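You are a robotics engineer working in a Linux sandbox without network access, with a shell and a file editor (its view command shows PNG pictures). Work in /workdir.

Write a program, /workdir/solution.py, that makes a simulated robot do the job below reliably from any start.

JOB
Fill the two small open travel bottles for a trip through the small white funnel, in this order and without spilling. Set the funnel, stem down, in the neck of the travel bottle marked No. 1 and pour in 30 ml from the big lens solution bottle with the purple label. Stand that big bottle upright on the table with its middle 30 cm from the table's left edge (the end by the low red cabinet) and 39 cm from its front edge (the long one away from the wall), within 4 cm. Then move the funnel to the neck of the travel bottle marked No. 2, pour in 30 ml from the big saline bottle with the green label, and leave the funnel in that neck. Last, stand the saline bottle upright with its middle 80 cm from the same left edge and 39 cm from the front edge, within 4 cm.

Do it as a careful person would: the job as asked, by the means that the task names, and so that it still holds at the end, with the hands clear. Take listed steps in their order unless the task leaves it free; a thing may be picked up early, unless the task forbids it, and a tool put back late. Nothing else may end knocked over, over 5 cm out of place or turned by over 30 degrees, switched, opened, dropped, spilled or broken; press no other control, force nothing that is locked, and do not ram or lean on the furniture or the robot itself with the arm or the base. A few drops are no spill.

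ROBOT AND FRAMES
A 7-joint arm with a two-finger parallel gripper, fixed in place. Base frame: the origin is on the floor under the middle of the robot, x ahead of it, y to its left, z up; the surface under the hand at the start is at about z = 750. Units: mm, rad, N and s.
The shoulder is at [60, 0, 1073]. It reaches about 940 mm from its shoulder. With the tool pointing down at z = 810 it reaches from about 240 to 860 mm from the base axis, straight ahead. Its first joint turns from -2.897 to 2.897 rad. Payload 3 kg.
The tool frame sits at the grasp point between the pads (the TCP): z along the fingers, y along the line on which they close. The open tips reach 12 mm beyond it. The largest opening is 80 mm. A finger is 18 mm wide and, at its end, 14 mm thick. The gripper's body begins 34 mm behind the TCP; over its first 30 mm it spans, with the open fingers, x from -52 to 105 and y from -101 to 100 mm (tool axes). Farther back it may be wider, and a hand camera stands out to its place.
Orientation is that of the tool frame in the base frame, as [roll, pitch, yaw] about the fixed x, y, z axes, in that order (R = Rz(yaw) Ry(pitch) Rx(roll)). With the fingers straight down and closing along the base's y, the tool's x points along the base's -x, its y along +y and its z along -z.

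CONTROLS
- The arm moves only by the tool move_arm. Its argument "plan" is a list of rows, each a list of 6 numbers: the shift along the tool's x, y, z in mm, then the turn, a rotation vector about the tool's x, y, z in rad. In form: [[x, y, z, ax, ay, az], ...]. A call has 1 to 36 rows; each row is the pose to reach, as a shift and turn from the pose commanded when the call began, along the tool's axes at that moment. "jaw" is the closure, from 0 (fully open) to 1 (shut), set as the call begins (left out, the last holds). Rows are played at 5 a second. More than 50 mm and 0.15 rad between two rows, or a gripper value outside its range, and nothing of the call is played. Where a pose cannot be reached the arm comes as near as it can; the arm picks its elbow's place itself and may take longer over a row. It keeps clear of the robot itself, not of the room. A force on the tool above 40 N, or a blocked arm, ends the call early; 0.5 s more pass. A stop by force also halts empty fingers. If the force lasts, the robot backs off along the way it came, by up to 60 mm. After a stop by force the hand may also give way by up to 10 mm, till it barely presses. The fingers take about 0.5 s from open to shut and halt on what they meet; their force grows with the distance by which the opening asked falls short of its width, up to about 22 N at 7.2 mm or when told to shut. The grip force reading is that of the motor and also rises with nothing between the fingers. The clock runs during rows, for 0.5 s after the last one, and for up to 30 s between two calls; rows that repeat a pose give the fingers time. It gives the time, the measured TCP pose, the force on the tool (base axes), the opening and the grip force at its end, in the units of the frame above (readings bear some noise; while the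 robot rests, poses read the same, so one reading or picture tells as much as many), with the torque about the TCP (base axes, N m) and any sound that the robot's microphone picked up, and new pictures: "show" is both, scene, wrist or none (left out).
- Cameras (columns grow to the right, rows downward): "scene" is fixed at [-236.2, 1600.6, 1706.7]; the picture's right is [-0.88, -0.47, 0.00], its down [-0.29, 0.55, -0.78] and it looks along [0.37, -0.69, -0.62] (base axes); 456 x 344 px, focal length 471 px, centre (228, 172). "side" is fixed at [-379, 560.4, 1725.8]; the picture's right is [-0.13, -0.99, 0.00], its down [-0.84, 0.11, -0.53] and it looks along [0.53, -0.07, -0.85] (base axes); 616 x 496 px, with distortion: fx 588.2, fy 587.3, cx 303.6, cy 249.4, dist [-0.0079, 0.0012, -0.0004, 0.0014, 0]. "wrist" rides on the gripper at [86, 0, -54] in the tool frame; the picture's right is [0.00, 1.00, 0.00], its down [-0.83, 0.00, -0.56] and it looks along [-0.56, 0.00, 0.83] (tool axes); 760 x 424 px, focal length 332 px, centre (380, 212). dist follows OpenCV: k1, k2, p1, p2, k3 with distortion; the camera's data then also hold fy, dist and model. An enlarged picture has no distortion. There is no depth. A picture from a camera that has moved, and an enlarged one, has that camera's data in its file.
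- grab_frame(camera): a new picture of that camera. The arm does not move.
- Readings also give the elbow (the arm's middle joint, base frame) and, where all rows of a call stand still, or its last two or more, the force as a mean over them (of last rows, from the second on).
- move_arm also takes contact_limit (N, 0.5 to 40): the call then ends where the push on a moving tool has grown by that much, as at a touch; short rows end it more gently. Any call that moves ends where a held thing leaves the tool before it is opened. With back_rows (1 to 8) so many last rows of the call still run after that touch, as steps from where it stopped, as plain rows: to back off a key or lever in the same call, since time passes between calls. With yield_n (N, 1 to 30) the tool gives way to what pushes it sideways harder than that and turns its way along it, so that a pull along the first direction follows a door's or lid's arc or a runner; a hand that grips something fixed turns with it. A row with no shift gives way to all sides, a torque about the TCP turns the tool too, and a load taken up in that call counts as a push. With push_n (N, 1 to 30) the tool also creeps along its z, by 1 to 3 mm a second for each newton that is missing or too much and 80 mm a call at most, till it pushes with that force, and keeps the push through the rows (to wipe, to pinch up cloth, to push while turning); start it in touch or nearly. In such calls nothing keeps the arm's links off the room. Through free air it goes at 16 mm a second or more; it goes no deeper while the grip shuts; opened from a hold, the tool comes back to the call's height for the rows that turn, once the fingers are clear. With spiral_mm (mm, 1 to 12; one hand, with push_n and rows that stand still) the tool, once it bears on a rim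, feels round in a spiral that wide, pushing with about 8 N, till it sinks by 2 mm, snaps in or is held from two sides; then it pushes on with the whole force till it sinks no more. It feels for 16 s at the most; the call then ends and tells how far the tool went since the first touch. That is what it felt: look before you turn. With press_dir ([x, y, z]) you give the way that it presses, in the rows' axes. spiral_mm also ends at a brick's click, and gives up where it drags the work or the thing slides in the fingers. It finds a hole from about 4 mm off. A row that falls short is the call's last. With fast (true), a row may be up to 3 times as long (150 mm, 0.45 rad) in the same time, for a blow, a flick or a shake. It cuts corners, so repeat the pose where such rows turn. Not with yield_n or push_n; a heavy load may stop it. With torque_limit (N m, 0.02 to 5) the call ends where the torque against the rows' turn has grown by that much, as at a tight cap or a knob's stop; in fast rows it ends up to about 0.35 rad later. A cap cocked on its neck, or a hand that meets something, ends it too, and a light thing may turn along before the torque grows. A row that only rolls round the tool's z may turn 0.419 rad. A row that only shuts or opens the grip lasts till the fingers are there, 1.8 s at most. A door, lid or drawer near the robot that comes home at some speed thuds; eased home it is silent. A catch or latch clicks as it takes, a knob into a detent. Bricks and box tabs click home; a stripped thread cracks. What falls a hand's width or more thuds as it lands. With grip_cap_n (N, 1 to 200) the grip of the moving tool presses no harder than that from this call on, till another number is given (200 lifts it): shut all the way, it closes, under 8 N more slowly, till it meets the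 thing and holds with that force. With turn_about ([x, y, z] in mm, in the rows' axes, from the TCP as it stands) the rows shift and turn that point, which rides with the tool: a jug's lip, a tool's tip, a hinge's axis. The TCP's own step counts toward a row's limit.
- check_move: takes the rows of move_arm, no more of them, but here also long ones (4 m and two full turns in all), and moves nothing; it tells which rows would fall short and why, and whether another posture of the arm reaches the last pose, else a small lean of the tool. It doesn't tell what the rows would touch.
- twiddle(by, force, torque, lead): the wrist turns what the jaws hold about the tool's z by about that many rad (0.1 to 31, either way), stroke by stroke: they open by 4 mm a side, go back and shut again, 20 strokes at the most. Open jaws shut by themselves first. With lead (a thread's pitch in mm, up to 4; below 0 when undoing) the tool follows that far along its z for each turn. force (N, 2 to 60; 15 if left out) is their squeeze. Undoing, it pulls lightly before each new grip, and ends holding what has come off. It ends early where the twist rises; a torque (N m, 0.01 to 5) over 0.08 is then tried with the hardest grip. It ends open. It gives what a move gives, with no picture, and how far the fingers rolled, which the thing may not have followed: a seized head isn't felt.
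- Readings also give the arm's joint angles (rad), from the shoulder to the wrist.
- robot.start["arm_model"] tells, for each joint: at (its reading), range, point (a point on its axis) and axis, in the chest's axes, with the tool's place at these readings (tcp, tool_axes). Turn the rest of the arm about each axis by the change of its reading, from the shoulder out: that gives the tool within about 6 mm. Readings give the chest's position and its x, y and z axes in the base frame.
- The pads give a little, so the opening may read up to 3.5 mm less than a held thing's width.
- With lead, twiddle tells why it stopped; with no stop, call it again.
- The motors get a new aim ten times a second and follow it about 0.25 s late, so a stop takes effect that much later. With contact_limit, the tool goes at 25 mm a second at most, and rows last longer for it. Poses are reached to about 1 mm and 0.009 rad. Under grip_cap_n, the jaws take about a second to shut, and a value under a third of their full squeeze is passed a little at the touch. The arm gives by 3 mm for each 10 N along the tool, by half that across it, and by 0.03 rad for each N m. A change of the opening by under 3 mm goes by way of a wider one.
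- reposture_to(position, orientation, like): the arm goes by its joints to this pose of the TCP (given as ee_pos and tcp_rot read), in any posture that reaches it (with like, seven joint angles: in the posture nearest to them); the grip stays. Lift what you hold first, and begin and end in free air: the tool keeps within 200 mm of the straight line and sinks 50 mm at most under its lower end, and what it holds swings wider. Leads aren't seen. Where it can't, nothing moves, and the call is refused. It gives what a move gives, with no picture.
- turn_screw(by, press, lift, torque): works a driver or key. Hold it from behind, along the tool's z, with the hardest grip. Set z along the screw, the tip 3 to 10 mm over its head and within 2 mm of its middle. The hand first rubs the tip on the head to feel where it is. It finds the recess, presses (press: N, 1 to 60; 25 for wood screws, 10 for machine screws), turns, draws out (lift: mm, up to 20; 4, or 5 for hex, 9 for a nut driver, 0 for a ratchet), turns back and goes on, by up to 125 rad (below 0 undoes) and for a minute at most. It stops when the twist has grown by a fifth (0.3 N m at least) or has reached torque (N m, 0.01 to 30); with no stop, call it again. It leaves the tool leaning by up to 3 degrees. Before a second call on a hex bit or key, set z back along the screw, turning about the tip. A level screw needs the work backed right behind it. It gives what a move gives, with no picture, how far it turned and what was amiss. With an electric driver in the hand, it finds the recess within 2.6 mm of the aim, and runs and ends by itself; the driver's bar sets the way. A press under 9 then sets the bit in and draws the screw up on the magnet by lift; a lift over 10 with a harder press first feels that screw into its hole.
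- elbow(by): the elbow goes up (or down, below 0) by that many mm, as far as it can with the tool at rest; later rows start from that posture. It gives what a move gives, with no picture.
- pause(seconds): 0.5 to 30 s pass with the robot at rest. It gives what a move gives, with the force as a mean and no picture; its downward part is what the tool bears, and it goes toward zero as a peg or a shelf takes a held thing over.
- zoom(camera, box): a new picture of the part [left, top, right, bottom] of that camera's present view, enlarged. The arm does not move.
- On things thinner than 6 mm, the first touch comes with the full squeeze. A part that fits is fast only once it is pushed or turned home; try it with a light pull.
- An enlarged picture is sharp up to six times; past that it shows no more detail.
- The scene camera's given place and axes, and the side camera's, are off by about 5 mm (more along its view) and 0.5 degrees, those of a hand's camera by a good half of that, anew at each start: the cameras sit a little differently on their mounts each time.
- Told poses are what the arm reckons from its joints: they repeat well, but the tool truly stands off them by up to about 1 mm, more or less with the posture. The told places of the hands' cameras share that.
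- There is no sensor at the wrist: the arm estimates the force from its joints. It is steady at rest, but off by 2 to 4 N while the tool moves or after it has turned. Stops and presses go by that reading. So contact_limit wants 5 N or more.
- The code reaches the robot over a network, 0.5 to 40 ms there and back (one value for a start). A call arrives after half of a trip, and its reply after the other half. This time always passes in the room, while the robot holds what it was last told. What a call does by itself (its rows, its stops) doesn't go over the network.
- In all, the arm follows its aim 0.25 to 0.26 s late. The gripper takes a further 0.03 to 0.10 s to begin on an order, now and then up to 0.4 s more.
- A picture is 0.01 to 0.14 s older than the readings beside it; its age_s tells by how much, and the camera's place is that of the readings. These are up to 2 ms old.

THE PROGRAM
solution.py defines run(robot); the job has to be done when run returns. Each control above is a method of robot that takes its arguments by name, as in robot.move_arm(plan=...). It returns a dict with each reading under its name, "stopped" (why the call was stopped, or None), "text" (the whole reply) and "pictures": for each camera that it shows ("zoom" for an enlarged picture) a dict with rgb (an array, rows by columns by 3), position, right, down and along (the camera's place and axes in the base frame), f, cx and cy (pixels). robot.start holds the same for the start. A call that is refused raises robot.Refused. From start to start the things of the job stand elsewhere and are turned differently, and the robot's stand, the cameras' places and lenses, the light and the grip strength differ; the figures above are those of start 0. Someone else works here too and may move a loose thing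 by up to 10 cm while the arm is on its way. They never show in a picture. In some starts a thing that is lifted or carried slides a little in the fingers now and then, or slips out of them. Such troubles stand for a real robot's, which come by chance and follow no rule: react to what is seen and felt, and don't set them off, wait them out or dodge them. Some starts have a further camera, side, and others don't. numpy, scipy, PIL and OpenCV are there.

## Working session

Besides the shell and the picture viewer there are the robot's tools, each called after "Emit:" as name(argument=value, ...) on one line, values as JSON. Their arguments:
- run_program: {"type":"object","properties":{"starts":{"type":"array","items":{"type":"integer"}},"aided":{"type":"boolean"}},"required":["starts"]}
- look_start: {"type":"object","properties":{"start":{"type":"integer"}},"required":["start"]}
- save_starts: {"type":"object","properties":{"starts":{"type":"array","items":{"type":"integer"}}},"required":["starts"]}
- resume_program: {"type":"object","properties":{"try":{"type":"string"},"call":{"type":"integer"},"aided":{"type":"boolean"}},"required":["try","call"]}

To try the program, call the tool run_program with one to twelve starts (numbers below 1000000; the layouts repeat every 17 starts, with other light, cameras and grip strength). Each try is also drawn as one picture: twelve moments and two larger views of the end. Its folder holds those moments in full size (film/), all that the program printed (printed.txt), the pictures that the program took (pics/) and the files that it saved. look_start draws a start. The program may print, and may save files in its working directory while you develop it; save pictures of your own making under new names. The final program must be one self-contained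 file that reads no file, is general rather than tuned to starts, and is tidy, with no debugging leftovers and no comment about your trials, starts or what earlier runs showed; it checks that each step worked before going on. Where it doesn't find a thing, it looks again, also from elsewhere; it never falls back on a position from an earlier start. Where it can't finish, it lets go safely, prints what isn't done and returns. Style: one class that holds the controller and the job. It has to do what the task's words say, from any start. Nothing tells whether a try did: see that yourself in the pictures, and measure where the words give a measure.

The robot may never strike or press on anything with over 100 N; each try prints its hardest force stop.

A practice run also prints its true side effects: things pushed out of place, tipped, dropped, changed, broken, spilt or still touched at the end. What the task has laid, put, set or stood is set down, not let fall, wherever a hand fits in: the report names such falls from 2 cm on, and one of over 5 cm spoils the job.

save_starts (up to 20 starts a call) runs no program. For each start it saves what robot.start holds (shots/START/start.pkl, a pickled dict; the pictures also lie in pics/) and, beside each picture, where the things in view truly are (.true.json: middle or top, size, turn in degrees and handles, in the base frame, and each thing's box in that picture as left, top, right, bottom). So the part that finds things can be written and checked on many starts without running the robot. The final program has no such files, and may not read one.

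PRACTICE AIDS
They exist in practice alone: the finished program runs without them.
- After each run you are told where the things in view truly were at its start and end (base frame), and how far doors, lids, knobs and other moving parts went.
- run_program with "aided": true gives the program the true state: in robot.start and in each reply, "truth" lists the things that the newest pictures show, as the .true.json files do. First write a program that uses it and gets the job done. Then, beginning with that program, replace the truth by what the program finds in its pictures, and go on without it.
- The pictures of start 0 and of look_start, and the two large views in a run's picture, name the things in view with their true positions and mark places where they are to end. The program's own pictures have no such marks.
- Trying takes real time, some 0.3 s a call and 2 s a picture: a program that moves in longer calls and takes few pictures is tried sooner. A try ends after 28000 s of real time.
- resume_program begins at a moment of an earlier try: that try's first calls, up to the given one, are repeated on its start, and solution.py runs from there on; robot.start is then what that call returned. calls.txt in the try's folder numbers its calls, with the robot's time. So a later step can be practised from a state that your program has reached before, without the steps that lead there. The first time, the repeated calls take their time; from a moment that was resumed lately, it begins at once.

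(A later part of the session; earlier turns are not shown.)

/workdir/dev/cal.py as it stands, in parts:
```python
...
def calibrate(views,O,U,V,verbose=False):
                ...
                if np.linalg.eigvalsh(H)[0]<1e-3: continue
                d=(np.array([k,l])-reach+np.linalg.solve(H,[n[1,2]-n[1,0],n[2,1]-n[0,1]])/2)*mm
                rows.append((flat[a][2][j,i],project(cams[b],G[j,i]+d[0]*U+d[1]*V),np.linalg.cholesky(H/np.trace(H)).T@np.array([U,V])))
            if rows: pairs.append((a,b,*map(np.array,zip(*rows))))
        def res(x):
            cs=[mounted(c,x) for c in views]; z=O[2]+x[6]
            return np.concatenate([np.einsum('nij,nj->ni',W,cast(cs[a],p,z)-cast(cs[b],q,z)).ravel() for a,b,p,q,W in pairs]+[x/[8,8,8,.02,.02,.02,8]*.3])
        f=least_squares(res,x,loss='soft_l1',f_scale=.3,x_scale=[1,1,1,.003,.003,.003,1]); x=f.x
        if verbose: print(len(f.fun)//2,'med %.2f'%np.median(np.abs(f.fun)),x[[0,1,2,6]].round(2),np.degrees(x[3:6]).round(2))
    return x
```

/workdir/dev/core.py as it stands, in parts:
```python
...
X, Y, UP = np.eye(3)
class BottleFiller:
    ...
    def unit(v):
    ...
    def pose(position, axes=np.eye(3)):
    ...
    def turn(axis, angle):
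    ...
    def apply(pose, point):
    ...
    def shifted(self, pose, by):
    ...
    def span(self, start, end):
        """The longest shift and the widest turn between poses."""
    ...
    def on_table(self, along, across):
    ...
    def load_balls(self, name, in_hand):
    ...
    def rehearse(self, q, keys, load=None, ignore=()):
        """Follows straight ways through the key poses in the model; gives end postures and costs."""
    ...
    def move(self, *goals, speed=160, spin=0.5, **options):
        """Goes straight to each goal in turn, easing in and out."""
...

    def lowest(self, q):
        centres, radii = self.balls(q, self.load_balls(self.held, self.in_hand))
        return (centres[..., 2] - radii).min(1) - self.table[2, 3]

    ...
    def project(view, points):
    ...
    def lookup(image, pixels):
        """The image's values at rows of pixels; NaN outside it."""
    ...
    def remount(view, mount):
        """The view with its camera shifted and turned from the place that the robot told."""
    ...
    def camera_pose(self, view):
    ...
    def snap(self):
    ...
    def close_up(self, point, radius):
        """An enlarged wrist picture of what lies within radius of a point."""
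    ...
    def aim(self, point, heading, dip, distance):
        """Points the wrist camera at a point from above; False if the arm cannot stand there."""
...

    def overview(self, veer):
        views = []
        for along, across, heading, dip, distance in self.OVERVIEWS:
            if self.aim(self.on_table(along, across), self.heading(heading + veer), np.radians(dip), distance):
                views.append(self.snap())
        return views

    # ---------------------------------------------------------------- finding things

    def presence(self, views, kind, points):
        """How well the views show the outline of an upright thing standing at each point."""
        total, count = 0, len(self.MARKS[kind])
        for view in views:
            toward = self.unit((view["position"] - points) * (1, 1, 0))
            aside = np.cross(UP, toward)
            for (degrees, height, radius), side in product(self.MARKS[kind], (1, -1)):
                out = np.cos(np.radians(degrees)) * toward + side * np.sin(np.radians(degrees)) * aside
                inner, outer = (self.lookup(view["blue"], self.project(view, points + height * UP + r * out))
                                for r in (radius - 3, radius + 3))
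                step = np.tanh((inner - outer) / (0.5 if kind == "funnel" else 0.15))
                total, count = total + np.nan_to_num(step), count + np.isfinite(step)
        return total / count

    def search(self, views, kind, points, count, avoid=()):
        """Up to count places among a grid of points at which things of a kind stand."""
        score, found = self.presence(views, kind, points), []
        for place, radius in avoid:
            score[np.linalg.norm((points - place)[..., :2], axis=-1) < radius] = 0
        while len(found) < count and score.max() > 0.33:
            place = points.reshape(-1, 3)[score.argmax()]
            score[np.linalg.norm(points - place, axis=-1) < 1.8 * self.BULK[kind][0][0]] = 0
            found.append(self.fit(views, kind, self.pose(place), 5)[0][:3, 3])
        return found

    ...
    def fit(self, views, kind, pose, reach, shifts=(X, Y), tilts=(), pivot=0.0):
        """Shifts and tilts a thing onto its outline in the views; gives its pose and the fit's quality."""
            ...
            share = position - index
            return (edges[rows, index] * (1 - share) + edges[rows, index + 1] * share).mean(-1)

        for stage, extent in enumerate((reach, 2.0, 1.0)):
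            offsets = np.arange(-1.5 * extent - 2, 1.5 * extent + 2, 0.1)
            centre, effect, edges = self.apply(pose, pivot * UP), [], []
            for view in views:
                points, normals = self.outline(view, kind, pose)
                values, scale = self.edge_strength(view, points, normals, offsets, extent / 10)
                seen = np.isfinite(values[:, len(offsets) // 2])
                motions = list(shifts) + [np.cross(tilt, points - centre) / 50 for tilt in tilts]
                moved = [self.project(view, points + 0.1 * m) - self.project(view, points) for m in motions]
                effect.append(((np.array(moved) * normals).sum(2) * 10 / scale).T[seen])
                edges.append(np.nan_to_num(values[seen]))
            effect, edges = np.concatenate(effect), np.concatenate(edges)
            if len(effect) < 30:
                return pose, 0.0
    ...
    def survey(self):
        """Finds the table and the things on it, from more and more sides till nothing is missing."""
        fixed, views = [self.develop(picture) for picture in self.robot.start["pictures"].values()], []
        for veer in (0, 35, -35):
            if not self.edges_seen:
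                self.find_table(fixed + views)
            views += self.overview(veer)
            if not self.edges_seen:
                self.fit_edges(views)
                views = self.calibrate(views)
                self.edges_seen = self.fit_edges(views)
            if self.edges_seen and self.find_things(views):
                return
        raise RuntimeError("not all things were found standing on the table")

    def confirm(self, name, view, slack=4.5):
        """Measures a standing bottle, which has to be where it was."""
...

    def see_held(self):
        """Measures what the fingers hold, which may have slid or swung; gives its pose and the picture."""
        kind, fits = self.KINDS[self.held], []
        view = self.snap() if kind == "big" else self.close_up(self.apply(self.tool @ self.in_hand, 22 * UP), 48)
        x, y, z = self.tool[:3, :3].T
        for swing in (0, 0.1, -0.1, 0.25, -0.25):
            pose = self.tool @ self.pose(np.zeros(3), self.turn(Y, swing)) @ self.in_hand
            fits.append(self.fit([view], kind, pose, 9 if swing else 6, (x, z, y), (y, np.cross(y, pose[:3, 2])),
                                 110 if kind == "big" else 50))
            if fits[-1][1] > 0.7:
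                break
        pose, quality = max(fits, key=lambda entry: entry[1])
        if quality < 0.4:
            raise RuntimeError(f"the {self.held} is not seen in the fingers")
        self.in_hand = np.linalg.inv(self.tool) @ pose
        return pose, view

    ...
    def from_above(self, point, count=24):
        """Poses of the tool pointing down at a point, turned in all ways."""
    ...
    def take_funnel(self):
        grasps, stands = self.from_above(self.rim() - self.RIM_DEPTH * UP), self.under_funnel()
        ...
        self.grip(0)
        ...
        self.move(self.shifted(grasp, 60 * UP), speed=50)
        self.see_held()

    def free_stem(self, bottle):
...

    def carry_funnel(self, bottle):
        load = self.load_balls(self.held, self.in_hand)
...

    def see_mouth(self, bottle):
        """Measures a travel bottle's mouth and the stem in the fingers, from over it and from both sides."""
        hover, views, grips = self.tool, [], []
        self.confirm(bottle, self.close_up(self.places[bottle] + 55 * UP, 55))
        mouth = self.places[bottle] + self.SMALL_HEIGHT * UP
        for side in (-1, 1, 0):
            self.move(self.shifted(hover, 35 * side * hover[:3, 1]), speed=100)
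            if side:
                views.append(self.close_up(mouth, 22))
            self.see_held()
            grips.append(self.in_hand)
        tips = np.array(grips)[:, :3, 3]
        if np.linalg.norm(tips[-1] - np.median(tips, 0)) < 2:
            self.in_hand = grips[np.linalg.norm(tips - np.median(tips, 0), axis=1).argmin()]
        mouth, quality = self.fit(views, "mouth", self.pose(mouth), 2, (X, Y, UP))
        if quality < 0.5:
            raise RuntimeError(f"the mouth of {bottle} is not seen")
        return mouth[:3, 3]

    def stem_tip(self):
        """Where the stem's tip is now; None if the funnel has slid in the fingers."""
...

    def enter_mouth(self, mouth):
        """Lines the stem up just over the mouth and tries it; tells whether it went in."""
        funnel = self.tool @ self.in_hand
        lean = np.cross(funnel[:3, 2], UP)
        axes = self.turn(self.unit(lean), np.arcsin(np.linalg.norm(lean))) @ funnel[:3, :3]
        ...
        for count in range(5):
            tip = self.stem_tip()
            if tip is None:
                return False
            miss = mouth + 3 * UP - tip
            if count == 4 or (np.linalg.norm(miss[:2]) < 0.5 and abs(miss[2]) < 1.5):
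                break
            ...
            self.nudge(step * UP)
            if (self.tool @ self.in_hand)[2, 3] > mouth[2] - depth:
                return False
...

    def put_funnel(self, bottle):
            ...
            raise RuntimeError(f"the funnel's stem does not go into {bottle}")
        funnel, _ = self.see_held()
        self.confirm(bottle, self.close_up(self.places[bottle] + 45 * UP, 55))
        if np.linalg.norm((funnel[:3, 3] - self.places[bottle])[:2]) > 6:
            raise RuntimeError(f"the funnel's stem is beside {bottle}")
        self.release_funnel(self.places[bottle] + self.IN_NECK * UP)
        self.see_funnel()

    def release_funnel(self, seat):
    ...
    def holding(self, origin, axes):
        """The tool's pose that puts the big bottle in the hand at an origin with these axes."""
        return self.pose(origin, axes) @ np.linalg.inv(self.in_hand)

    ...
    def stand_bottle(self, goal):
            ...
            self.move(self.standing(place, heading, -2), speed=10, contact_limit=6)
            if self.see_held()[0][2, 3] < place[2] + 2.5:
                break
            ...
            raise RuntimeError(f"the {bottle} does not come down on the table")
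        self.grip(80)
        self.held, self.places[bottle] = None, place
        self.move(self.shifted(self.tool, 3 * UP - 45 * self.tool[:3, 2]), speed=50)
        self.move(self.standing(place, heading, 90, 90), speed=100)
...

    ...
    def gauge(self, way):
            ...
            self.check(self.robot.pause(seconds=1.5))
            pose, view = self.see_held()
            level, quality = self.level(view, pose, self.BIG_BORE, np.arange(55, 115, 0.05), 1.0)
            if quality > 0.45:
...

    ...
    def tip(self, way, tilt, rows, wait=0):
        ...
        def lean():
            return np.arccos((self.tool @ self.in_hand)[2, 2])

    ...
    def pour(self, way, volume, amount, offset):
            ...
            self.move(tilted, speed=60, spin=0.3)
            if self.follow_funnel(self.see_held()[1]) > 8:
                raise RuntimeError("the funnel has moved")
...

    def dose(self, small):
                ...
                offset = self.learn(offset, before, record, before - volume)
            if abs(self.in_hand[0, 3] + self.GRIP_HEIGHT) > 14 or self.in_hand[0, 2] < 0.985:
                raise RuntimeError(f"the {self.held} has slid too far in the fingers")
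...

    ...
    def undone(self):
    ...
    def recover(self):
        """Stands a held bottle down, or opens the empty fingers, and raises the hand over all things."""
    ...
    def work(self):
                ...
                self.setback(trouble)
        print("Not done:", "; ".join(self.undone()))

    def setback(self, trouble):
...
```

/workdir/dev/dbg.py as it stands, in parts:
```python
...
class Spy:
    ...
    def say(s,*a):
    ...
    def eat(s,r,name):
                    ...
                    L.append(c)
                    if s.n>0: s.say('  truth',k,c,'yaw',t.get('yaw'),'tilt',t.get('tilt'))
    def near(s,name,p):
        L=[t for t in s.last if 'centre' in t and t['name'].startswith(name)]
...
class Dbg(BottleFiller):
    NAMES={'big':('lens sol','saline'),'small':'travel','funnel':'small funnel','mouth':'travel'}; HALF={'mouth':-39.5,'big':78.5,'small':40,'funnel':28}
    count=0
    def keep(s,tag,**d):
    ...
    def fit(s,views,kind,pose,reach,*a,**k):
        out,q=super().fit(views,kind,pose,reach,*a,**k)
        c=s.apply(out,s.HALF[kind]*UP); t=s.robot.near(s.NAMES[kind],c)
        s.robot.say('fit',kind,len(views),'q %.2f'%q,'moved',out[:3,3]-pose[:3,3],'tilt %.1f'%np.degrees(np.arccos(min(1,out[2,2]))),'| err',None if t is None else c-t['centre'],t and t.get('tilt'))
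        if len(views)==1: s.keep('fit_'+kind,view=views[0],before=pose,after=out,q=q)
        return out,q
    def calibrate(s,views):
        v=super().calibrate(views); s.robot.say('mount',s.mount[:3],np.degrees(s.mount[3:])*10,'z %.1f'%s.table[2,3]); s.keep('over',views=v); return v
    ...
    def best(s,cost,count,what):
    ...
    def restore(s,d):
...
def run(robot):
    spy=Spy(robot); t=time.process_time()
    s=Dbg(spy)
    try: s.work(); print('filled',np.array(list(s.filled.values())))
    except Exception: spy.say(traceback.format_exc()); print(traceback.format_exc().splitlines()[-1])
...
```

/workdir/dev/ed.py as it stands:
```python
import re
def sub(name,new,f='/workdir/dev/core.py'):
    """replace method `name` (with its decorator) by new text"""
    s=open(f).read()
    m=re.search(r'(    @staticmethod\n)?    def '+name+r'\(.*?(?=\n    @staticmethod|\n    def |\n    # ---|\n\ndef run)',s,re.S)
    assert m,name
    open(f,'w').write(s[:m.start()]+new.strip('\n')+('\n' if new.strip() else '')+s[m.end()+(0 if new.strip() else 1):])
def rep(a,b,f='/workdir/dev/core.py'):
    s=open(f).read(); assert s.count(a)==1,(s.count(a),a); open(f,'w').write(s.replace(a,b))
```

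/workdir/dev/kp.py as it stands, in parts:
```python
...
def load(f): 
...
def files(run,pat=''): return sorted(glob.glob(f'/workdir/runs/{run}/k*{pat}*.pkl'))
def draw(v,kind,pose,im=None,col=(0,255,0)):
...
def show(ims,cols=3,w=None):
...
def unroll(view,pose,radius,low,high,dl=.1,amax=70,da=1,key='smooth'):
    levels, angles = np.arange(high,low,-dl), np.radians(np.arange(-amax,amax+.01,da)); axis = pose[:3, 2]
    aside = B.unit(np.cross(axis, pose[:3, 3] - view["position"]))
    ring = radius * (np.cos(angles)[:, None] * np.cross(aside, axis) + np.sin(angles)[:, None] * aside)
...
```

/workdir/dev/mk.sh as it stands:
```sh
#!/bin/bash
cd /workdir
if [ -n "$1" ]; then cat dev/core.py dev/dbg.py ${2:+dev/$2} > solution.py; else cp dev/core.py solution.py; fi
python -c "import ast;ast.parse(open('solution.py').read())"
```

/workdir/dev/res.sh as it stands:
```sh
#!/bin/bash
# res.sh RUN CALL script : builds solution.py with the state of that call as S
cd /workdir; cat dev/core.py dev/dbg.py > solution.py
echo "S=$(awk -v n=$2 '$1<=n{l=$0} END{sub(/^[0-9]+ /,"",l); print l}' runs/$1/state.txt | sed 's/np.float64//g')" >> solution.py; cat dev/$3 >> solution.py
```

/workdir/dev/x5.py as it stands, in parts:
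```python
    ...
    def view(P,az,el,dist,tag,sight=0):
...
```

```bash
cd /workdir/dev; awk -F'[[ ]' '$2>=150 && $2<=171' ../runs/017_start23/log.txt | grep -v best | cut -c1-125 | awk '!/fit big/ || !s[$1]++'; grep "truth lens" ../runs/017_start23/log.txt | awk -F'[[ ]' '$2>171 && $2<200'; ./py <<'E'
from kp import *
for run in ('017_start23','017_start25'):
  seen=set()
  for f in files(run,'fit_big'):
    d=pickle.load(open(f,'rb'))
    if d['held'] and d['n'] not in seen:
        seen.add(d['n']); H=np.linalg.inv(d['tool'])@d['after']; print(d['n'],'%.0f %.0f %.1f'%(-H[0,3],B.apply(H,88*UP)[2],np.degrees(H[2,2])),end=' | ')
  print()
E
```

```text
[151 269s]   truth lens solution bottle [310. 560. 873.] yaw -144.0 tilt 73
[151 269s] fit big 1 q 0.78 moved [-0.1 -0.2 -0.3] tilt 72.9 | err [-0.4  0.3 -0.2] 73
[151 269s] fit funnel 1 q 0.99 moved [-0.1 -0.4  0. ] tilt 0.0 | err [-0.  -0.3 -0.5] 1
[151 269s] fit funnel 1 q 0.99 moved [0. 0. 0.] tilt 0.0 | err [-0.  -0.3 -0.5] 1
[156 283s]   rec 2.1:79.7 3.1:82.3 3.4:82.3 4.4:82.3 5.0:78.2 model 3.1
[159 289s] fit big 1 q 0.87 moved [ 9.7  0.3 -1.3] tilt 5.5 | err [-0.1  0.2 -0.1] 5
[159 289s] level 78.62 q 0.46 -> 263.1
[159 289s] fit funnel 1 q 0.79 moved [0.1 3.4 0. ] tilt 0.0 | err [ 0.   0.  -0.5] 1
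[159 289s] fit funnel 1 q 0.79 moved [0. 0. 0.] tilt 0.0 | err [ 0.   0.  -0.5] 1
[160 289s] fit small 1 q 0.51 moved [ 0.7 -1.   0. ] tilt 0.0 | err [ 1.4 -0.3 -0.8] 0
[160 289s] level 34.14 q 0.42 -> 27.7
[160 289s] FILL 26.9 given 26.2
[160 289s] SETBACK Traceback (most recent call last):
[163 294s]   truth lens solution bottle [218. 784. 955.] yaw -105.0 tilt 6
[163 294s]   truth artificial flower pot [ 339. 1108.  848.] yaw -45.0 tilt 0
[163 294s] fit big 1 q 0.71 moved [12.4  4.4 -2.8] tilt 3.6 | err [ 4.8  2.2 -1.3] 6
[165 296s]   truth lens solution bottle [211. 780. 845.] yaw -104.0 tilt 10
[165 296s] fit big 1 q 0.70 moved [ 0.  0. -0.] tilt 0.2 | err [ 4.4  2.6 -1.4] 10
[166 300s] STOP move_arm stopped in row 15: the force on the tool changed by as much as was asked; the commanded pose now lie
[167 300s]   truth lens solution bottle [212. 781. 832.] yaw -104.0 tilt 9
[167 300s] fit big 1 q 0.70 moved [-0.6 -0.2 -0. ] tilt 0.4 | err [ 3.9  2.2 -1.9] 9
[168 301s] grip 80 80.0 0.0 at [201.5 776.5 858.9] [-1.1, 1.1, -1.9]
[171 306s]   truth lens solution bottle [200. 777. 828.] yaw -104.0 tilt 0
[171 306s] fit big 1 q 0.30 moved [-9.3  0.4  0. ] tilt 0.0 | err [ 6.4  5.9 -0.3] 0
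[171 306s] SETBACK Traceback (most recent call last):
[198 355s]   truth lens solution bottle [201. 777. 958.] yaw -105.0 tilt 0
108 87 4 0.8 | 111 89 5 0.3 | 115 94 6 -2.6 | 123 95 7 -5.6 | 127 98 8 -6.9 | 135 98 8 -6.8 | 139 101 9 -8.9 | 147 100 9 -8.8 | 151 100 9 -8.8 | 159 99 13 -12.6 | 163 98 21 -16.1 | 165 98 21 -16.1 | 167 99 20 -15.9 | 198 88 5 1.8 | 201 84 11 -17.4 | 204 87 4 1.0 | 206 87 4 0.9 | 208 87 4 1.0 | 262 88 4 0.5 | 265 88 4 0.4 | 269 89 4 0.3 | 277 93 4 0.3 | 281 93 4 0.5 | 289 93 4 0.5 | 293 93 4 0.3 | 301 92 4 0.3 | 305 93 4 0.5 | 313 92 4 0.2 | 317 95 5 0.2 | 325 95 5 -0.1 | 328 98 5 0.3 | 330 98 5 0.3 | 332 103 5 0.5 | 
81 89 6 0.3 | 84 89 6 0.3 | 88 89 6 0.2 | 96 89 6 0.2 | 100 89 7 -1.0 | 108 89 7 -0.5 | 112 90 7 -0.6 | 120 95 8 -0.4 | 124 95 8 -0.9 | 132 98 9 -3.0 | 136 98 9 -3.4 | 144 98 9 -3.0 | 147 98 9 -3.2 | 149 98 9 -3.3 | 151 98 9 -3.3 | 204 89 5 1.0 | 207 89 5 0.6 | 211 89 5 0.4 | 219 93 5 0.3 | 223 93 5 1.0 | 231 98 5 0.8 | 235 102 5 0.8 | 243 102 5 0.5 | 247 102 6 0.7 | 255 108 5 1.1 | 259 108 6 0.8 | 261 108 5 1.2 | 263 108 6 0.7 | 294 96 6 1.6 | 297 95 5 1.6 | 301 99 7 -0.9 | 309 99 7 -0.8 | 312 99 7 -0.8 | 314 99 7 -1.0 | 316 99 7 -1.0 | 
```

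```bash
cd /workdir/dev; ./py <<'E'
from kp import *
ims=[];seen=set()
for f in files('017_start23','fit_big'):
    d=pickle.load(open(f,'rb'))
    if d['n'] in(159,163,165,201):
        H=np.linalg.inv(d['tool'])@d['after']; print(d['n'],'q %.2f %.0f %.0f %.1f'%(d['q'],-H[0,3],B.apply(H,88*UP)[2],np.degrees(H[2,2])),[(t['centre'],t['tilt']) for t in d['truth'] if t['name']=='lens solution bottle'],B.apply(d['after'],78.5*UP))
        if d['n'] not in seen:
            seen.add(d['n']); d=load(f); ims.append(draw(d['view'],'big',d['after'])[:,190:570])
show(ims,4)
E
```

```text
159 q 0.87 99 13 -12.6 [([162.0, 671.0, 962.0], 5)] [161.91 671.21 961.89]
163 q 0.71 98 21 -16.1 [([218.0, 784.0, 955.0], 6)] [222.8  786.16 953.73]
165 q 0.70 98 21 -16.1 [([211.0, 780.0, 845.0], 10)] [215.45 782.56 843.64]
201 q 0.56 84 11 -17.4 [([90.0, 562.0, 967.0], 26)] [ 95.2  555.43 962.79]
201 q 0.57 83 12 -20.6 [([90.0, 562.0, 967.0], 26)] [ 93.97 553.51 961.75]
201 q 0.54 88 9 -8.5 [([90.0, 562.0, 967.0], 26)] [ 92.25 558.34 963.59]
201 q 0.57 76 15 -28.4 [([90.0, 562.0, 967.0], 26)] [ 97.28 549.91 961.74]
201 q 0.74 87 4 1.1 [([90.0, 562.0, 967.0], 26)] [ 90.05 562.48 967.3 ]
```

View /tmp/t.png

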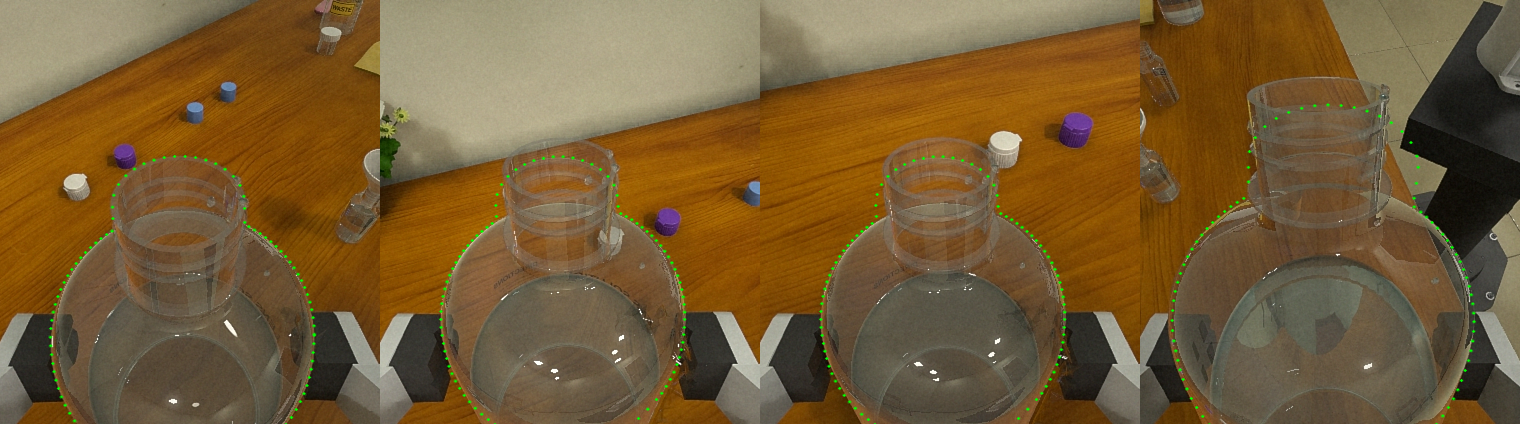

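```bash
cd /workdir/dev; cat > t_held.py <<'E'
from kp import *
import time
def cam(v): return B.camera_pose(v)
def dataset(runs,kind,step=1):
    out=[]
    for run in runs:
        by={}
        for f in files(run,'fit_'+kind):
            d=pickle.load(open(f,'rb'))
            if not d['held'] or B.KINDS[d['held']]!=kind: continue
            t=[t for t in d['truth'] if t['name']==('small funnel' if kind=='funnel' else d['held'])]
            if not t: continue
            e=np.linalg.norm(B.apply(d['after'],(78.5 if kind=='big' else 28)*UP)-t[0]['centre']); a=abs(np.degrees(np.arccos(min(1,d['after'][2,2])))-t[0]['tilt'])
            if e<2.6 and a<1.3 and (d['n'] not in by or d['q']>by[d['n']][0]): by[d['n']]=(d['q'],f)
        for n in sorted(by)[::step]:
            d=load(by[n][1]); T=np.linalg.inv(d['tool']); v=d['view']
            v=dict(v,position=B.apply(T,v['position']),**{k:T[:3,:3]@v[k] for k in('right','down','along')})
            out.append((run,n,v,T@d['after']))
    return out
def trial(D,est,slide,swing,seed=0):
    rng=np.random.default_rng(seed); E=[]; t=time.time()
    for run,n,v,H in D:
        P=B.pose(np.array([rng.uniform(0,slide),0,rng.uniform(-slide,slide)/3]),B.turn(Y,rng.uniform(-swing,swing)))@H
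        o,q=est(v,P); E.append((q,np.degrees(B.span(o,H)[1]),np.linalg.norm(B.apply(o,157*UP)-B.apply(H,157*UP)),n))
    E=np.array(E); bad=(E[:,1]>2)|(E[:,2]>2)
    print('slide',slide,'swing',swing,'n',len(E),'bad',bad.sum(),'good q min',np.sort(E[~bad,0])[:3],'rms %.2f %.2f'%tuple(np.sqrt((E[~bad,1:3]**2).mean(0))),'t %.2f'%((time.time()-t)/len(E)),[(D[i][0][3:],*E[i].round(2).tolist()) for i in np.flatnonzero(bad)[:4]])
RUNS=['015_start%d'%s for s in (2,3,5,11,13)]+['017_start%d'%s for s in (1,3,21,23,24,25)]
E
./py <<'E'
from t_held import *
D=dataset(RUNS,'big',3)
def old(v,P):
    F=[]
    for sw in (0,.1,-.1,.25,-.25):
        p=B.pose(np.zeros(3),B.turn(Y,sw))@P
        F.append(B.fit([v],'big',p,9 if sw else 6,(X,UP,Y),(Y,np.cross(Y,p[:3,2])),110))
    return max(F,key=lambda e:e[1])
trial(D,old,0,0); trial(D,old,10,.2)
B.SHAPES=dict(B.SHAPES,big=B.SHAPES['big']+([(157,-10.2)],))
trial(D,old,0,0); trial(D,old,10,.2)
E
```

```text
slide 0 swing 0 n 72 bad 1 good q min [0.5  0.62 0.64] rms 0.20 0.17 t 0.18 [('_start1', 0.58, 11.37, 9.65, 75.0)]
slide 10 swing 0.2 n 72 bad 1 good q min [0.5  0.62 0.64] rms 0.31 0.22 t 0.18 [('_start1', 0.57, 10.18, 8.62, 75.0)]
slide 0 swing 0 n 72 bad 1 good q min [0.43 0.53 0.54] rms 0.39 0.36 t 0.20 [('_start1', 0.49, 17.51, 15.01, 75.0)]
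slide 10 swing 0.2 n 72 bad 2 good q min [0.43 0.49 0.53] rms 0.43 0.39 t 0.23 [('_start3', 0.5, 10.57, 9.09, 122.0), ('_start3', 0.57, 2.55, 4.16, 137.0)]
```

```bash
cd /workdir/dev; ./py <<'E'
from t_held import *
D=dataset(RUNS,'big',1); print(len(D))
Q=[(B.fit([v],'big',H,1,(X,UP,Y),(Y,UP),110)[1],i) for i,(r,n,v,H) in enumerate(D)]; Q.sort(); print([(round(q,2),D[i][0][4:],D[i][1]) for q,i in Q[:8]])
ims=[]
for q,i in (Q[0],Q[3],Q[6]):
    v=D[i][2]; b=np.clip(v['blue']*170,0,255).astype(np.uint8); ims+=[draw(v,'big',D[i][3])[:,210:550],np.dstack([b]*3)[:,210:550]]
show(ims,6,260)
E
```

```text
209
[(np.float64(0.45), 'start23', 204), (np.float64(0.5), 'start21', 154), (np.float64(0.53), 'start1', 117), (np.float64(0.56), 'start1', 75), (np.float64(0.62), 'start23', 108), (np.float64(0.63), 'start23', 262), (np.float64(0.64), 'start21', 88), (np.float64(0.64), 'start24', 255)]
```

View /tmp/t.png

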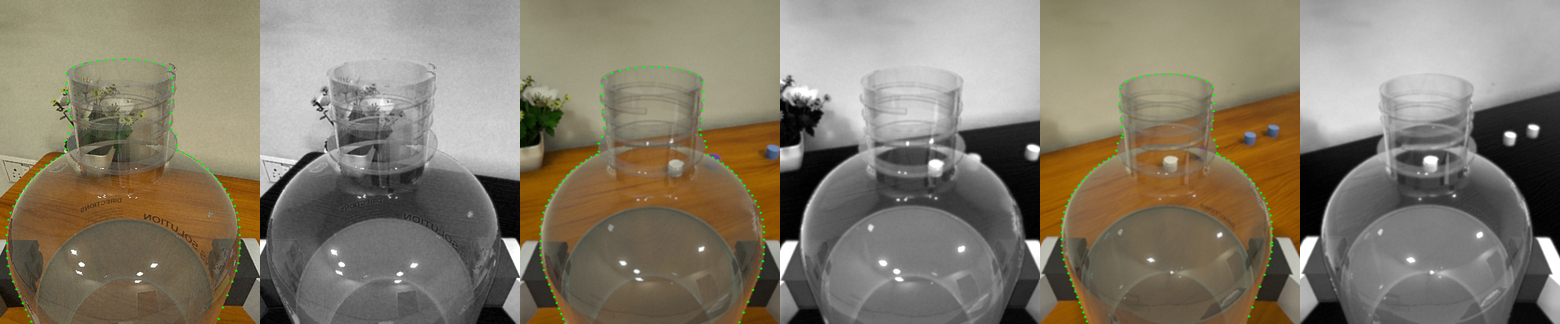

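```bash
cd /workdir/dev; ./py <<'E'
from t_held import *
D=dataset(RUNS,'big',1)
Q=np.array([B.fit([v],'big',H,1,(X,UP,Y),(Y,UP),110)[1] for r,n,v,H in D]); idx=list(np.argsort(Q)[:30])+list(np.argsort(Q)[30::9]); D=[D[i] for i in idx]
def variant(mode):
    def es(view, points, normals, offsets, blur):
        scale = view["f"] / ((points - view["position"]) @ view["along"])
        pixels = B.project(view, points)[:, None] + offsets[:, None] * (normals * scale[:, None])[:, None]
        width = max(3, 7 / np.median(scale), 7 * blur)
        sl=lambda im:-10*width*gaussian_filter1d(B.lookup(im, pixels), width, axis=1, order=1)
        S=view['smooth']; b=sl(view['blue'])
        if mode=='blue': e=b
        if mode=='ratio': e=sl(S[...,2]/S[...,0])
        if mode=='max': e=np.maximum(b,1.5*sl(S[...,2]/S[...,0]))
        if mode=='max3': e=np.maximum(b,3*sl(S[...,2]/(S[...,0]+10)))
        if mode=='rev':
            pale=np.roll(B.lookup(view['blue'],pixels),-12,1)>.7
            e=np.where(pale,np.abs(b)*1.5,b)
        if mode=='sharp': e=2.5*b
        if mode=='sharpmax': e=np.maximum(2.5*b,4*sl(S[...,2]/(S[...,0]+10)))
        return np.tanh(np.maximum(e,0)),scale
    return es
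for mode in('blue','ratio','max','max3','rev','sharp','sharpmax'):
    B.edge_strength=variant(mode); M=[];E=[]
    for r,n,v,H in D:
        F=[]
        for sw in (0,.1,-.1,.2,-.2,.3,-.3):
            p=B.pose(np.zeros(3),B.turn(Y,sw))@H; F.append(B.fit([v],'big',p,9 if sw else 3,(X,UP,Y),(Y,np.cross(Y,p[:3,2])),110))
        w=[q for o,q in F if B.span(o,H)[1]>.05]; M.append(F[0][1]-max(w,default=.3)); E.append((F[0][1],np.degrees(B.span(F[0][0],H)[1])))
    print(mode,'margins',np.sort(M)[:6],'med %.2f'%np.median(M),'q min',np.sort(np.array(E)[:,0])[:2],'dev',np.sort(np.array(E)[:,1])[-3:])
E
```

```text
blue margins [-0.03 -0.    0.02  0.04  0.04  0.04] med 0.12 q min [0.45 0.5 ] dev [0.   0.   0.21]
ratio margins [-0.03 -0.02 -0.01 -0.01 -0.   -0.  ] med 0.05 q min [0.34 0.38] dev [3.78 4.02 4.14]
max margins [0.01 0.01 0.02 0.03 0.04 0.04] med 0.08 q min [0.51 0.54] dev [0.78 0.98 1.01]
max3 margins [-0.02 -0.02 -0.02 -0.02 -0.01 -0.01] med 0.05 q min [0.56 0.59] dev [1.07 1.14 1.92]
rev margins [0.01 0.01 0.01 0.02 0.04 0.04] med 0.12 q min [0.65 0.66] dev [0.93 1.31 1.97]
sharp margins [-0.07 -0.03 -0.03 -0.    0.01  0.01] med 0.07 q min [0.56 0.63] dev [1.   1.53 1.76]
sharpmax margins [-0.03 -0.01  0.    0.    0.01  0.01] med 0.06 q min [0.66 0.7 ] dev [1.03 1.38 1.62]
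```

```bash
cd /workdir/dev; ./py <<'E'
from ed import *
sub('edge_strength','''
    def edge_strength(self, view, kind, points, normals, offsets, blur):
        """How sharply the blue falls at each offset outward from each outline point.

        Before a pale wall, a big bottle may be the darker of the two.
        """
        scale = view["f"] / ((points - view["position"]) @ view["along"])
        pixels = self.project(view, points)[:, None] + offsets[:, None] * (normals * scale[:, None])[:, None]
        blue, width = self.lookup(view["blue"], pixels), max(3, 7 / np.median(scale), 7 * blur)
        fall = -10 * width * gaussian_filter1d(blue, width, axis=1, order=1)
        if kind == "big":
            fall = np.where(np.roll(blue, -12, 1) > 0.7, 1.5 * np.abs(fall), fall)
        return np.tanh(np.maximum(fall, 0)), scale
''')
rep("self.edge_strength(view, points, normals, offsets, extent / 10)","self.edge_strength(view, kind, points, normals, offsets, extent / 10)")
sub('see_held','''
    def see_held(self, *earlier):
        """Measures what the fingers hold, which may have slid or swung; gives the picture."""
        kind, fits = self.KINDS[self.held], []
        view = self.snap() if kind == "big" else self.close_up(self.apply(self.carried(), 33 * UP), 48)
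        views = [self.remount(dict(other, told=self.camera), self.mount) for other in (view, *earlier)]
        for swing, reach in ((0, 2), (0, 9), (0.1, 9), (-0.1, 9), (0.2, 9), (-0.2, 9)):
            grip = self.pose(np.zeros(3), self.turn(Y, swing)) @ self.in_hand
            grip, quality = self.fit(views, kind, grip, reach, (X, UP, Y), (Y, np.cross(Y, grip[:3, 2])),
                                     110 if kind == "big" else 50)
            length, angle = self.span(grip, self.in_hand)
            fits.append((quality - 0.04 * min(1, max(length / 4, angle / 0.05)), grip))
        quality, grip = max(fits, key=lambda entry: entry[0])
        if quality < 0.38:
            raise RuntimeError(f"the {self.held} is not seen in the fingers")
        self.in_hand = grip
        return view

    def carried(self):
        """The pose of what the fingers hold."""
        return self.tool @ self.in_hand
''')
sub('overview','''
    def overview(self, veer):
        """Pictures of the table from several sides, with the fingers and the funnel in them blanked."""
        views, balls = [], self.HAND[:6].copy()
        balls[:, 1] -= np.sign(balls[:, 1]) * (80 - self.reply["finger_gap"]) / 2
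        if self.held:
            balls = np.r_[balls, self.load_balls(self.held, self.in_hand)]
        for along, across, heading, dip, distance in self.OVERVIEWS:
            if self.aim(self.on_table(along, across), self.heading(heading + veer), np.radians(dip), distance):
                view, centres = self.snap(), self.apply(self.tool, balls[:, :3])
                radii = 1.3 * balls[:, 3] * view["f"] / ((centres - view["position"]) @ view["along"])
                for pixel, radius in zip(self.project(view, centres).astype(int).tolist(), radii):
                    cv2.circle(view["blue"], pixel, int(radius), np.nan, -1)
                views.append(view)
        return views
''')
rep("total, count = 0, len(self.MARKS[kind])","total, count = 0, 2 * len(self.MARKS[kind])")
rep("score.max() > 0.33:","score.max() > 0.26:")
rep("views += self.overview(veer)","views += self.overview(veer + (0, 18, -18)[self.setbacks % 3])")
sub('see_mouth','''
    def see_mouth(self, bottle):
        """Measures a travel bottle's mouth and the stem in the fingers, from over it and from both sides."""
        hover, mouths, stems = self.tool, [], []
        self.confirm(bottle, self.close_up(self.places[bottle] + 55 * UP, 55))
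        mouth = self.places[bottle] + self.SMALL_HEIGHT * UP
        for side in (-1, 1):
            self.move(self.shifted(hover, 35 * side * hover[:3, 1]), speed=100)
            mouths.append(self.close_up(mouth, 22))
            stems.append(self.see_held())
        self.move(hover, speed=100)
        self.see_held(*stems)
        mouth, quality = self.fit(mouths, "mouth", self.pose(mouth), 2, (X, Y, UP))
        if quality < 0.5:
            raise RuntimeError(f"the mouth of {bottle} is not seen")
        return mouth[:3, 3]
''')
sub('stem_tip','''
    def funnel_has_slid(self):
        """Tells whether the funnel has slid in the fingers; the finer measure taken before is kept."""
        grip = self.in_hand
        self.see_held()
        seen, self.in_hand = self.in_hand, grip
        return self.span(seen, grip)[0] > 2.5
''')
rep('''            tip = self.stem_tip()
            if tip is None:
                return False
            miss = mouth + 3 * UP - tip
''','''            if self.funnel_has_slid():
                return False
            miss = mouth + 3 * UP - self.carried()[:3, 3]
''')
rep("        funnel = self.tool @ self.in_hand\n","        funnel = self.carried()\n")
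rep("if (self.tool @ self.in_hand)[2, 3] > mouth","if self.carried()[2, 3] > mouth")
rep("        funnel, _ = self.see_held()\n","        self.see_held()\n")
rep("np.linalg.norm((funnel[:3, 3] - self.places[bottle])[:2]) > 6","np.linalg.norm((self.carried()[:3, 3] - self.places[bottle])[:2]) > 6")
rep('''            if self.see_held()[0][2, 3] < place[2] + 2.5:''','''            self.see_held()
            if self.carried()[2, 3] < place[2] + 2.5:''')
rep('''            pose, view = self.see_held()
            level, quality = self.level(view, pose,''','''            view = self.see_held()
            level, quality = self.level(view, self.carried(),''')
rep("self.see_held()[1]","self.see_held()")
rep("np.arccos((self.tool @ self.in_hand)[2, 2])","np.arccos(self.carried()[2, 2])")
rep("self.in_hand[0, 2] < 0.985","self.in_hand[0, 2] < 0.99")
sub('carry_funnel','''
    def carry_funnel(self, stand):
        """Brings the funnel over a stand, turned so that the camera sees bare table behind the stem."""
        load, place = self.load_balls(self.held, self.in_hand), self.places[stand]
        seats = self.from_above(place + (self.seat_height(stand) + self.FUNNEL_HEIGHT) * UP)
        hovers = self.shifted(seats, 48 * UP)
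        behind = place - 65 * seats[:, :3, 0]
        clutter = sum(np.maximum(0, 1 - np.linalg.norm(behind - other, axis=1) / 90)
                      for name, other in self.places.items() if name != stand)
        ways = []
        for height in (170, 240):
            up = self.pose(np.r_[self.tool[:2, 3], self.table[2, 3] + height], self.tool[:3, :3])
            over = self.shifted(hovers, (up[2, 3] - hovers[0, 2, 3]) * UP)
            q, cost = self.rehearse(np.tile(self.q, (len(seats), 1)), [up, over, hovers], load, [stand])
            cost += self.rehearse(q, [hovers, seats], None, [stand])[1]
            cost += 0.1 * np.abs(q - self.q).sum(1) + height / 100 + 4 * clutter
            ways += zip(cost, [up] * len(cost), over, hovers)
        way = ways[self.best(np.array([way[0] for way in ways]), 1, "carry the funnel")[0]]
        self.move(*way[1:], speed=110)

    def seat_height(self, stand):
        return self.IN_CUP if stand == "cup" else self.IN_NECK
''')
D='/workdir/dev/dbg.py'
rep('''        out,q=super().fit(views,kind,pose,reach,*a,**k)
''','''        out,q=super().fit(views,kind,pose,reach,*a,**k)
        if s.quiet is not None: s.quiet.append(q); return out,q
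''',D)
rep('''    def calibrate(s''','''    quiet=None
    def see_held(s,*e):
        h=s.in_hand; s.quiet=Q=[]
        try: v=super().see_held(*e)
        finally: s.quiet=None
        kind=s.KINDS[s.held]; out=s.carried(); c=s.apply(out,s.HALF[kind]*UP); t=s.robot.near(s.NAMES[kind],c); H=s.in_hand
        s.robot.say('held',kind,'q',' '.join('%.0f'%(100*q) for q in Q),'grip',H[:3,3],'swing %.1f'%np.degrees(H[2 if kind=='big' else 0,2]),'d %.1f'%s.span(h,H)[0],'tilt %.1f'%np.degrees(np.arccos(min(1,out[2,2]))),'| err',None if t is None else c-t['centre'],t and t.get('tilt'))
        s.keep('fit_'+kind,view=v,before=s.tool@h,after=out,q=max(Q)); return v
    def calibrate(s''',D)
rep("s.robot.say('  truth'","s.robot.say('  truth'",D) if 0 else None
rep("if s.n>0: s.say('  truth'","if s.n>0 and not s.carrying(k): s.say('  truth'",D)
rep("    def near(s","    owner=None\n    def carrying(s,k): return s.owner is not None and s.owner.held is not None and k.endswith(s.owner.held)\n    def near(s",D)
rep("    s=Dbg(spy)\n","    s=spy.owner=Dbg(spy)\n",D)
E
cat > e6.py <<'E'
def run(robot):
    spy=Spy(robot); s=Dbg(spy).restore(S); np.set_printoptions(precision=2)
    def look(tag):
        v=s.snap(); p,q=s.fit([v],'big',s.carried(),8,(X,Y,UP),(X,Y),100); t=spy.near('lens sol',p[:3,3]); print(tag,s.reply['finger_gap'],s.reply['force'],s.tool[:3,3],p[:3,3],np.degrees(p[:2,2]),t['centre'],t['tilt'])
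    look('held')
    s.grip(0,4); look('soft')
    s.grip(71); look('71')
    s.grip(80); look('80')
E
./res.sh 017_start21 158 e6.py
```

```text
(no output)
```

Emit:
resume_program(try="017_start21", call=158, aided=true)

```text
start 21: the program ran to its end; ended at 311 s after 8 calls; force stops 0; side effects: none; picture: runs/019_start21/film.png
truly, at the start (base frame, mm): small funnel middle [410.0, 200.0, 782.0], turned -90.0 degrees; travel bottle middle [550.0, 224.0, 790.0], turned -90.0 degrees; lens solution bottle middle [533.0, 489.0, 828.0], turned 121.0 degrees; table top [715.0, 280.0, 750.0], turned -90.0 degrees; travel bottle middle [547.0, 167.0, 790.0], turned -165.0 degrees; saline bottle middle [475.0, 59.0, 828.0], turned -17.0 degrees; dosing cup middle [410.0, 200.0, 771.0], turned -90.0 degrees
truly, at the end (base frame, mm): small funnel middle [550.0, 224.0, 833.0], turned -120.0 degrees; travel bottle middle [550.0, 224.0, 790.0], turned -90.0 degrees; lens solution bottle middle [656.0, 455.0, 828.0], turned 140.0 degrees; table top [715.0, 280.0, 750.0], turned -90.0 degrees; travel bottle middle [547.0, 167.0, 790.0], turned -165.0 degrees; saline bottle middle [475.0, 59.0, 828.0], turned -17.0 degrees; saline bottle flip lid middle [850.0, 304.0, 771.0], turned to -0.0 degrees (shut 0.0, open 150.0); saline bottle cap middle [850.0, 304.0, 759.0], turned -90.0 degrees; lens solution bottle flip lid middle [850.0, 224.0, 771.0], turned to -0.0 degrees (shut 0.0, open 150.0); lens solution bottle cap middle [850.0, 224.0, 759.0], turned -90.0 degrees; dosing cup middle [410.0, 200.0, 771.0], turned -90.0 degrees; artificial flower pot middle [974.0, 594.0, 848.0], turned -90.0 degrees; travel bottle cap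 middle [850.0, 84.0, 761.0], turned -90.0 degrees
truly, parts that move: lens solution bottle flip lid turns from 0 (shut) to 150 (open) degrees: -0 at the start, -0 to -0 on the way, -0 at the end; saline bottle flip lid turns from 0 (shut) to 150 (open) degrees: -0 at the start, -0 to -0 on the way, -0 at the end
held 65.6 [-0.5, 0.3, 2.0] [649.4 454.1 838.9] [654.52 453.06 750.33] [-0.07 -0.1 ] [655.0, 453.0, 829.0] 1
soft 66.0 [-0.4, 0.4, 1.4] [649.54 454.11 838.86] [654.55 453.05 750.27] [ 0.01 -0.08] [655.0, 453.0, 829.0] 0
71 71.1 [-1.0, 0.2, 1.2] [649.53 454.1  838.86] [655.05 455.18 750.15] [ 0.13 -0.02] [656.0, 455.0, 828.0] 0
80 80.1 [-1.0, 0.2, 1.3] [649.53 454.1  838.86] [654.66 455.18 750.12] [ 0.38 -0.02] [656.0, 455.0, 828.0] 0
```

```bash
cd /workdir/dev
./py <<'E'
from ed import *
rep('''    def lowest(self, q):''','''    def release(self, place):
        """Lets go by degrees, so that the thing stays at its place and does not go along with a finger."""
        self.grip(0, force=4)
        self.places[self.held], self.held = place, None
        self.grip(self.reply["finger_gap"] + 4)
        self.grip(80)

    def lowest(self, q):''')
sub('release_funnel','''
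    def return_funnel(self):
        """Sets the funnel down in its cup."""
        self.carry_funnel("cup")
        self.see_held()
        self.move(self.upright_at(self.places["cup"] + (self.IN_CUP + 6) * UP), speed=25, contact_limit=6)
        self.release(self.places["cup"] + self.IN_CUP * UP)
        self.move(self.shifted(self.tool, 60 * UP), speed=60)
''')
rep('''        self.release_funnel(self.places[bottle] + self.IN_NECK * UP)
''','''        self.release(self.places[bottle] + self.IN_NECK * UP)
        self.move(self.shifted(self.tool, 45 * UP), speed=60)
''')
rep('''        funnel = self.carried()
        lean = np.cross(funnel[:3, 2], UP)
        axes = self.turn(self.unit(lean), np.arcsin(np.linalg.norm(lean))) @ funnel[:3, :3]
        self.move(self.pose(mouth + 12 * UP, axes) @ np.linalg.inv(self.in_hand), speed=60)
''','''        self.move(self.upright_at(mouth + 12 * UP), speed=60)
''')
rep('''    def enter_mouth(self, mouth):''','''    def upright_at(self, tip):
        """The nearest pose of the tool that has the funnel upright with its tip at a point."""
        axes = self.carried()[:3, :3]
        lean = self.turn(self.unit(np.cross(axes[:, 2], UP)), np.arccos(min(1, axes[2, 2])))
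        return self.holding(tip, lean @ axes)

    def enter_mouth(self, mouth):''')
rep('''        self.grip(80)
        self.held, self.places[bottle] = None, place
''','''        self.release(place)
''')
rep('''"""The tool's pose that puts the big bottle in the hand at an origin with these axes."""''','''"""The tool's pose that puts the thing in the hand at an origin with these axes."""''')
rep('''        print("Not done:", "; ".join(self.undone()))
''','''        self.give_up()

    def give_up(self):
        """Sets down what the hand holds and tells what is not done."""
        for _ in range(3):
            try:
                self.recover()
                if self.held:
                    self.return_funnel()
                break
            except Exception as trouble:
                self.setback(trouble)
        print("Not done:", "; ".join(self.undone() or ["the last look at the table"]))
''')
E
./mk.sh d; python -c "import core"
```

```text
(no output)
```

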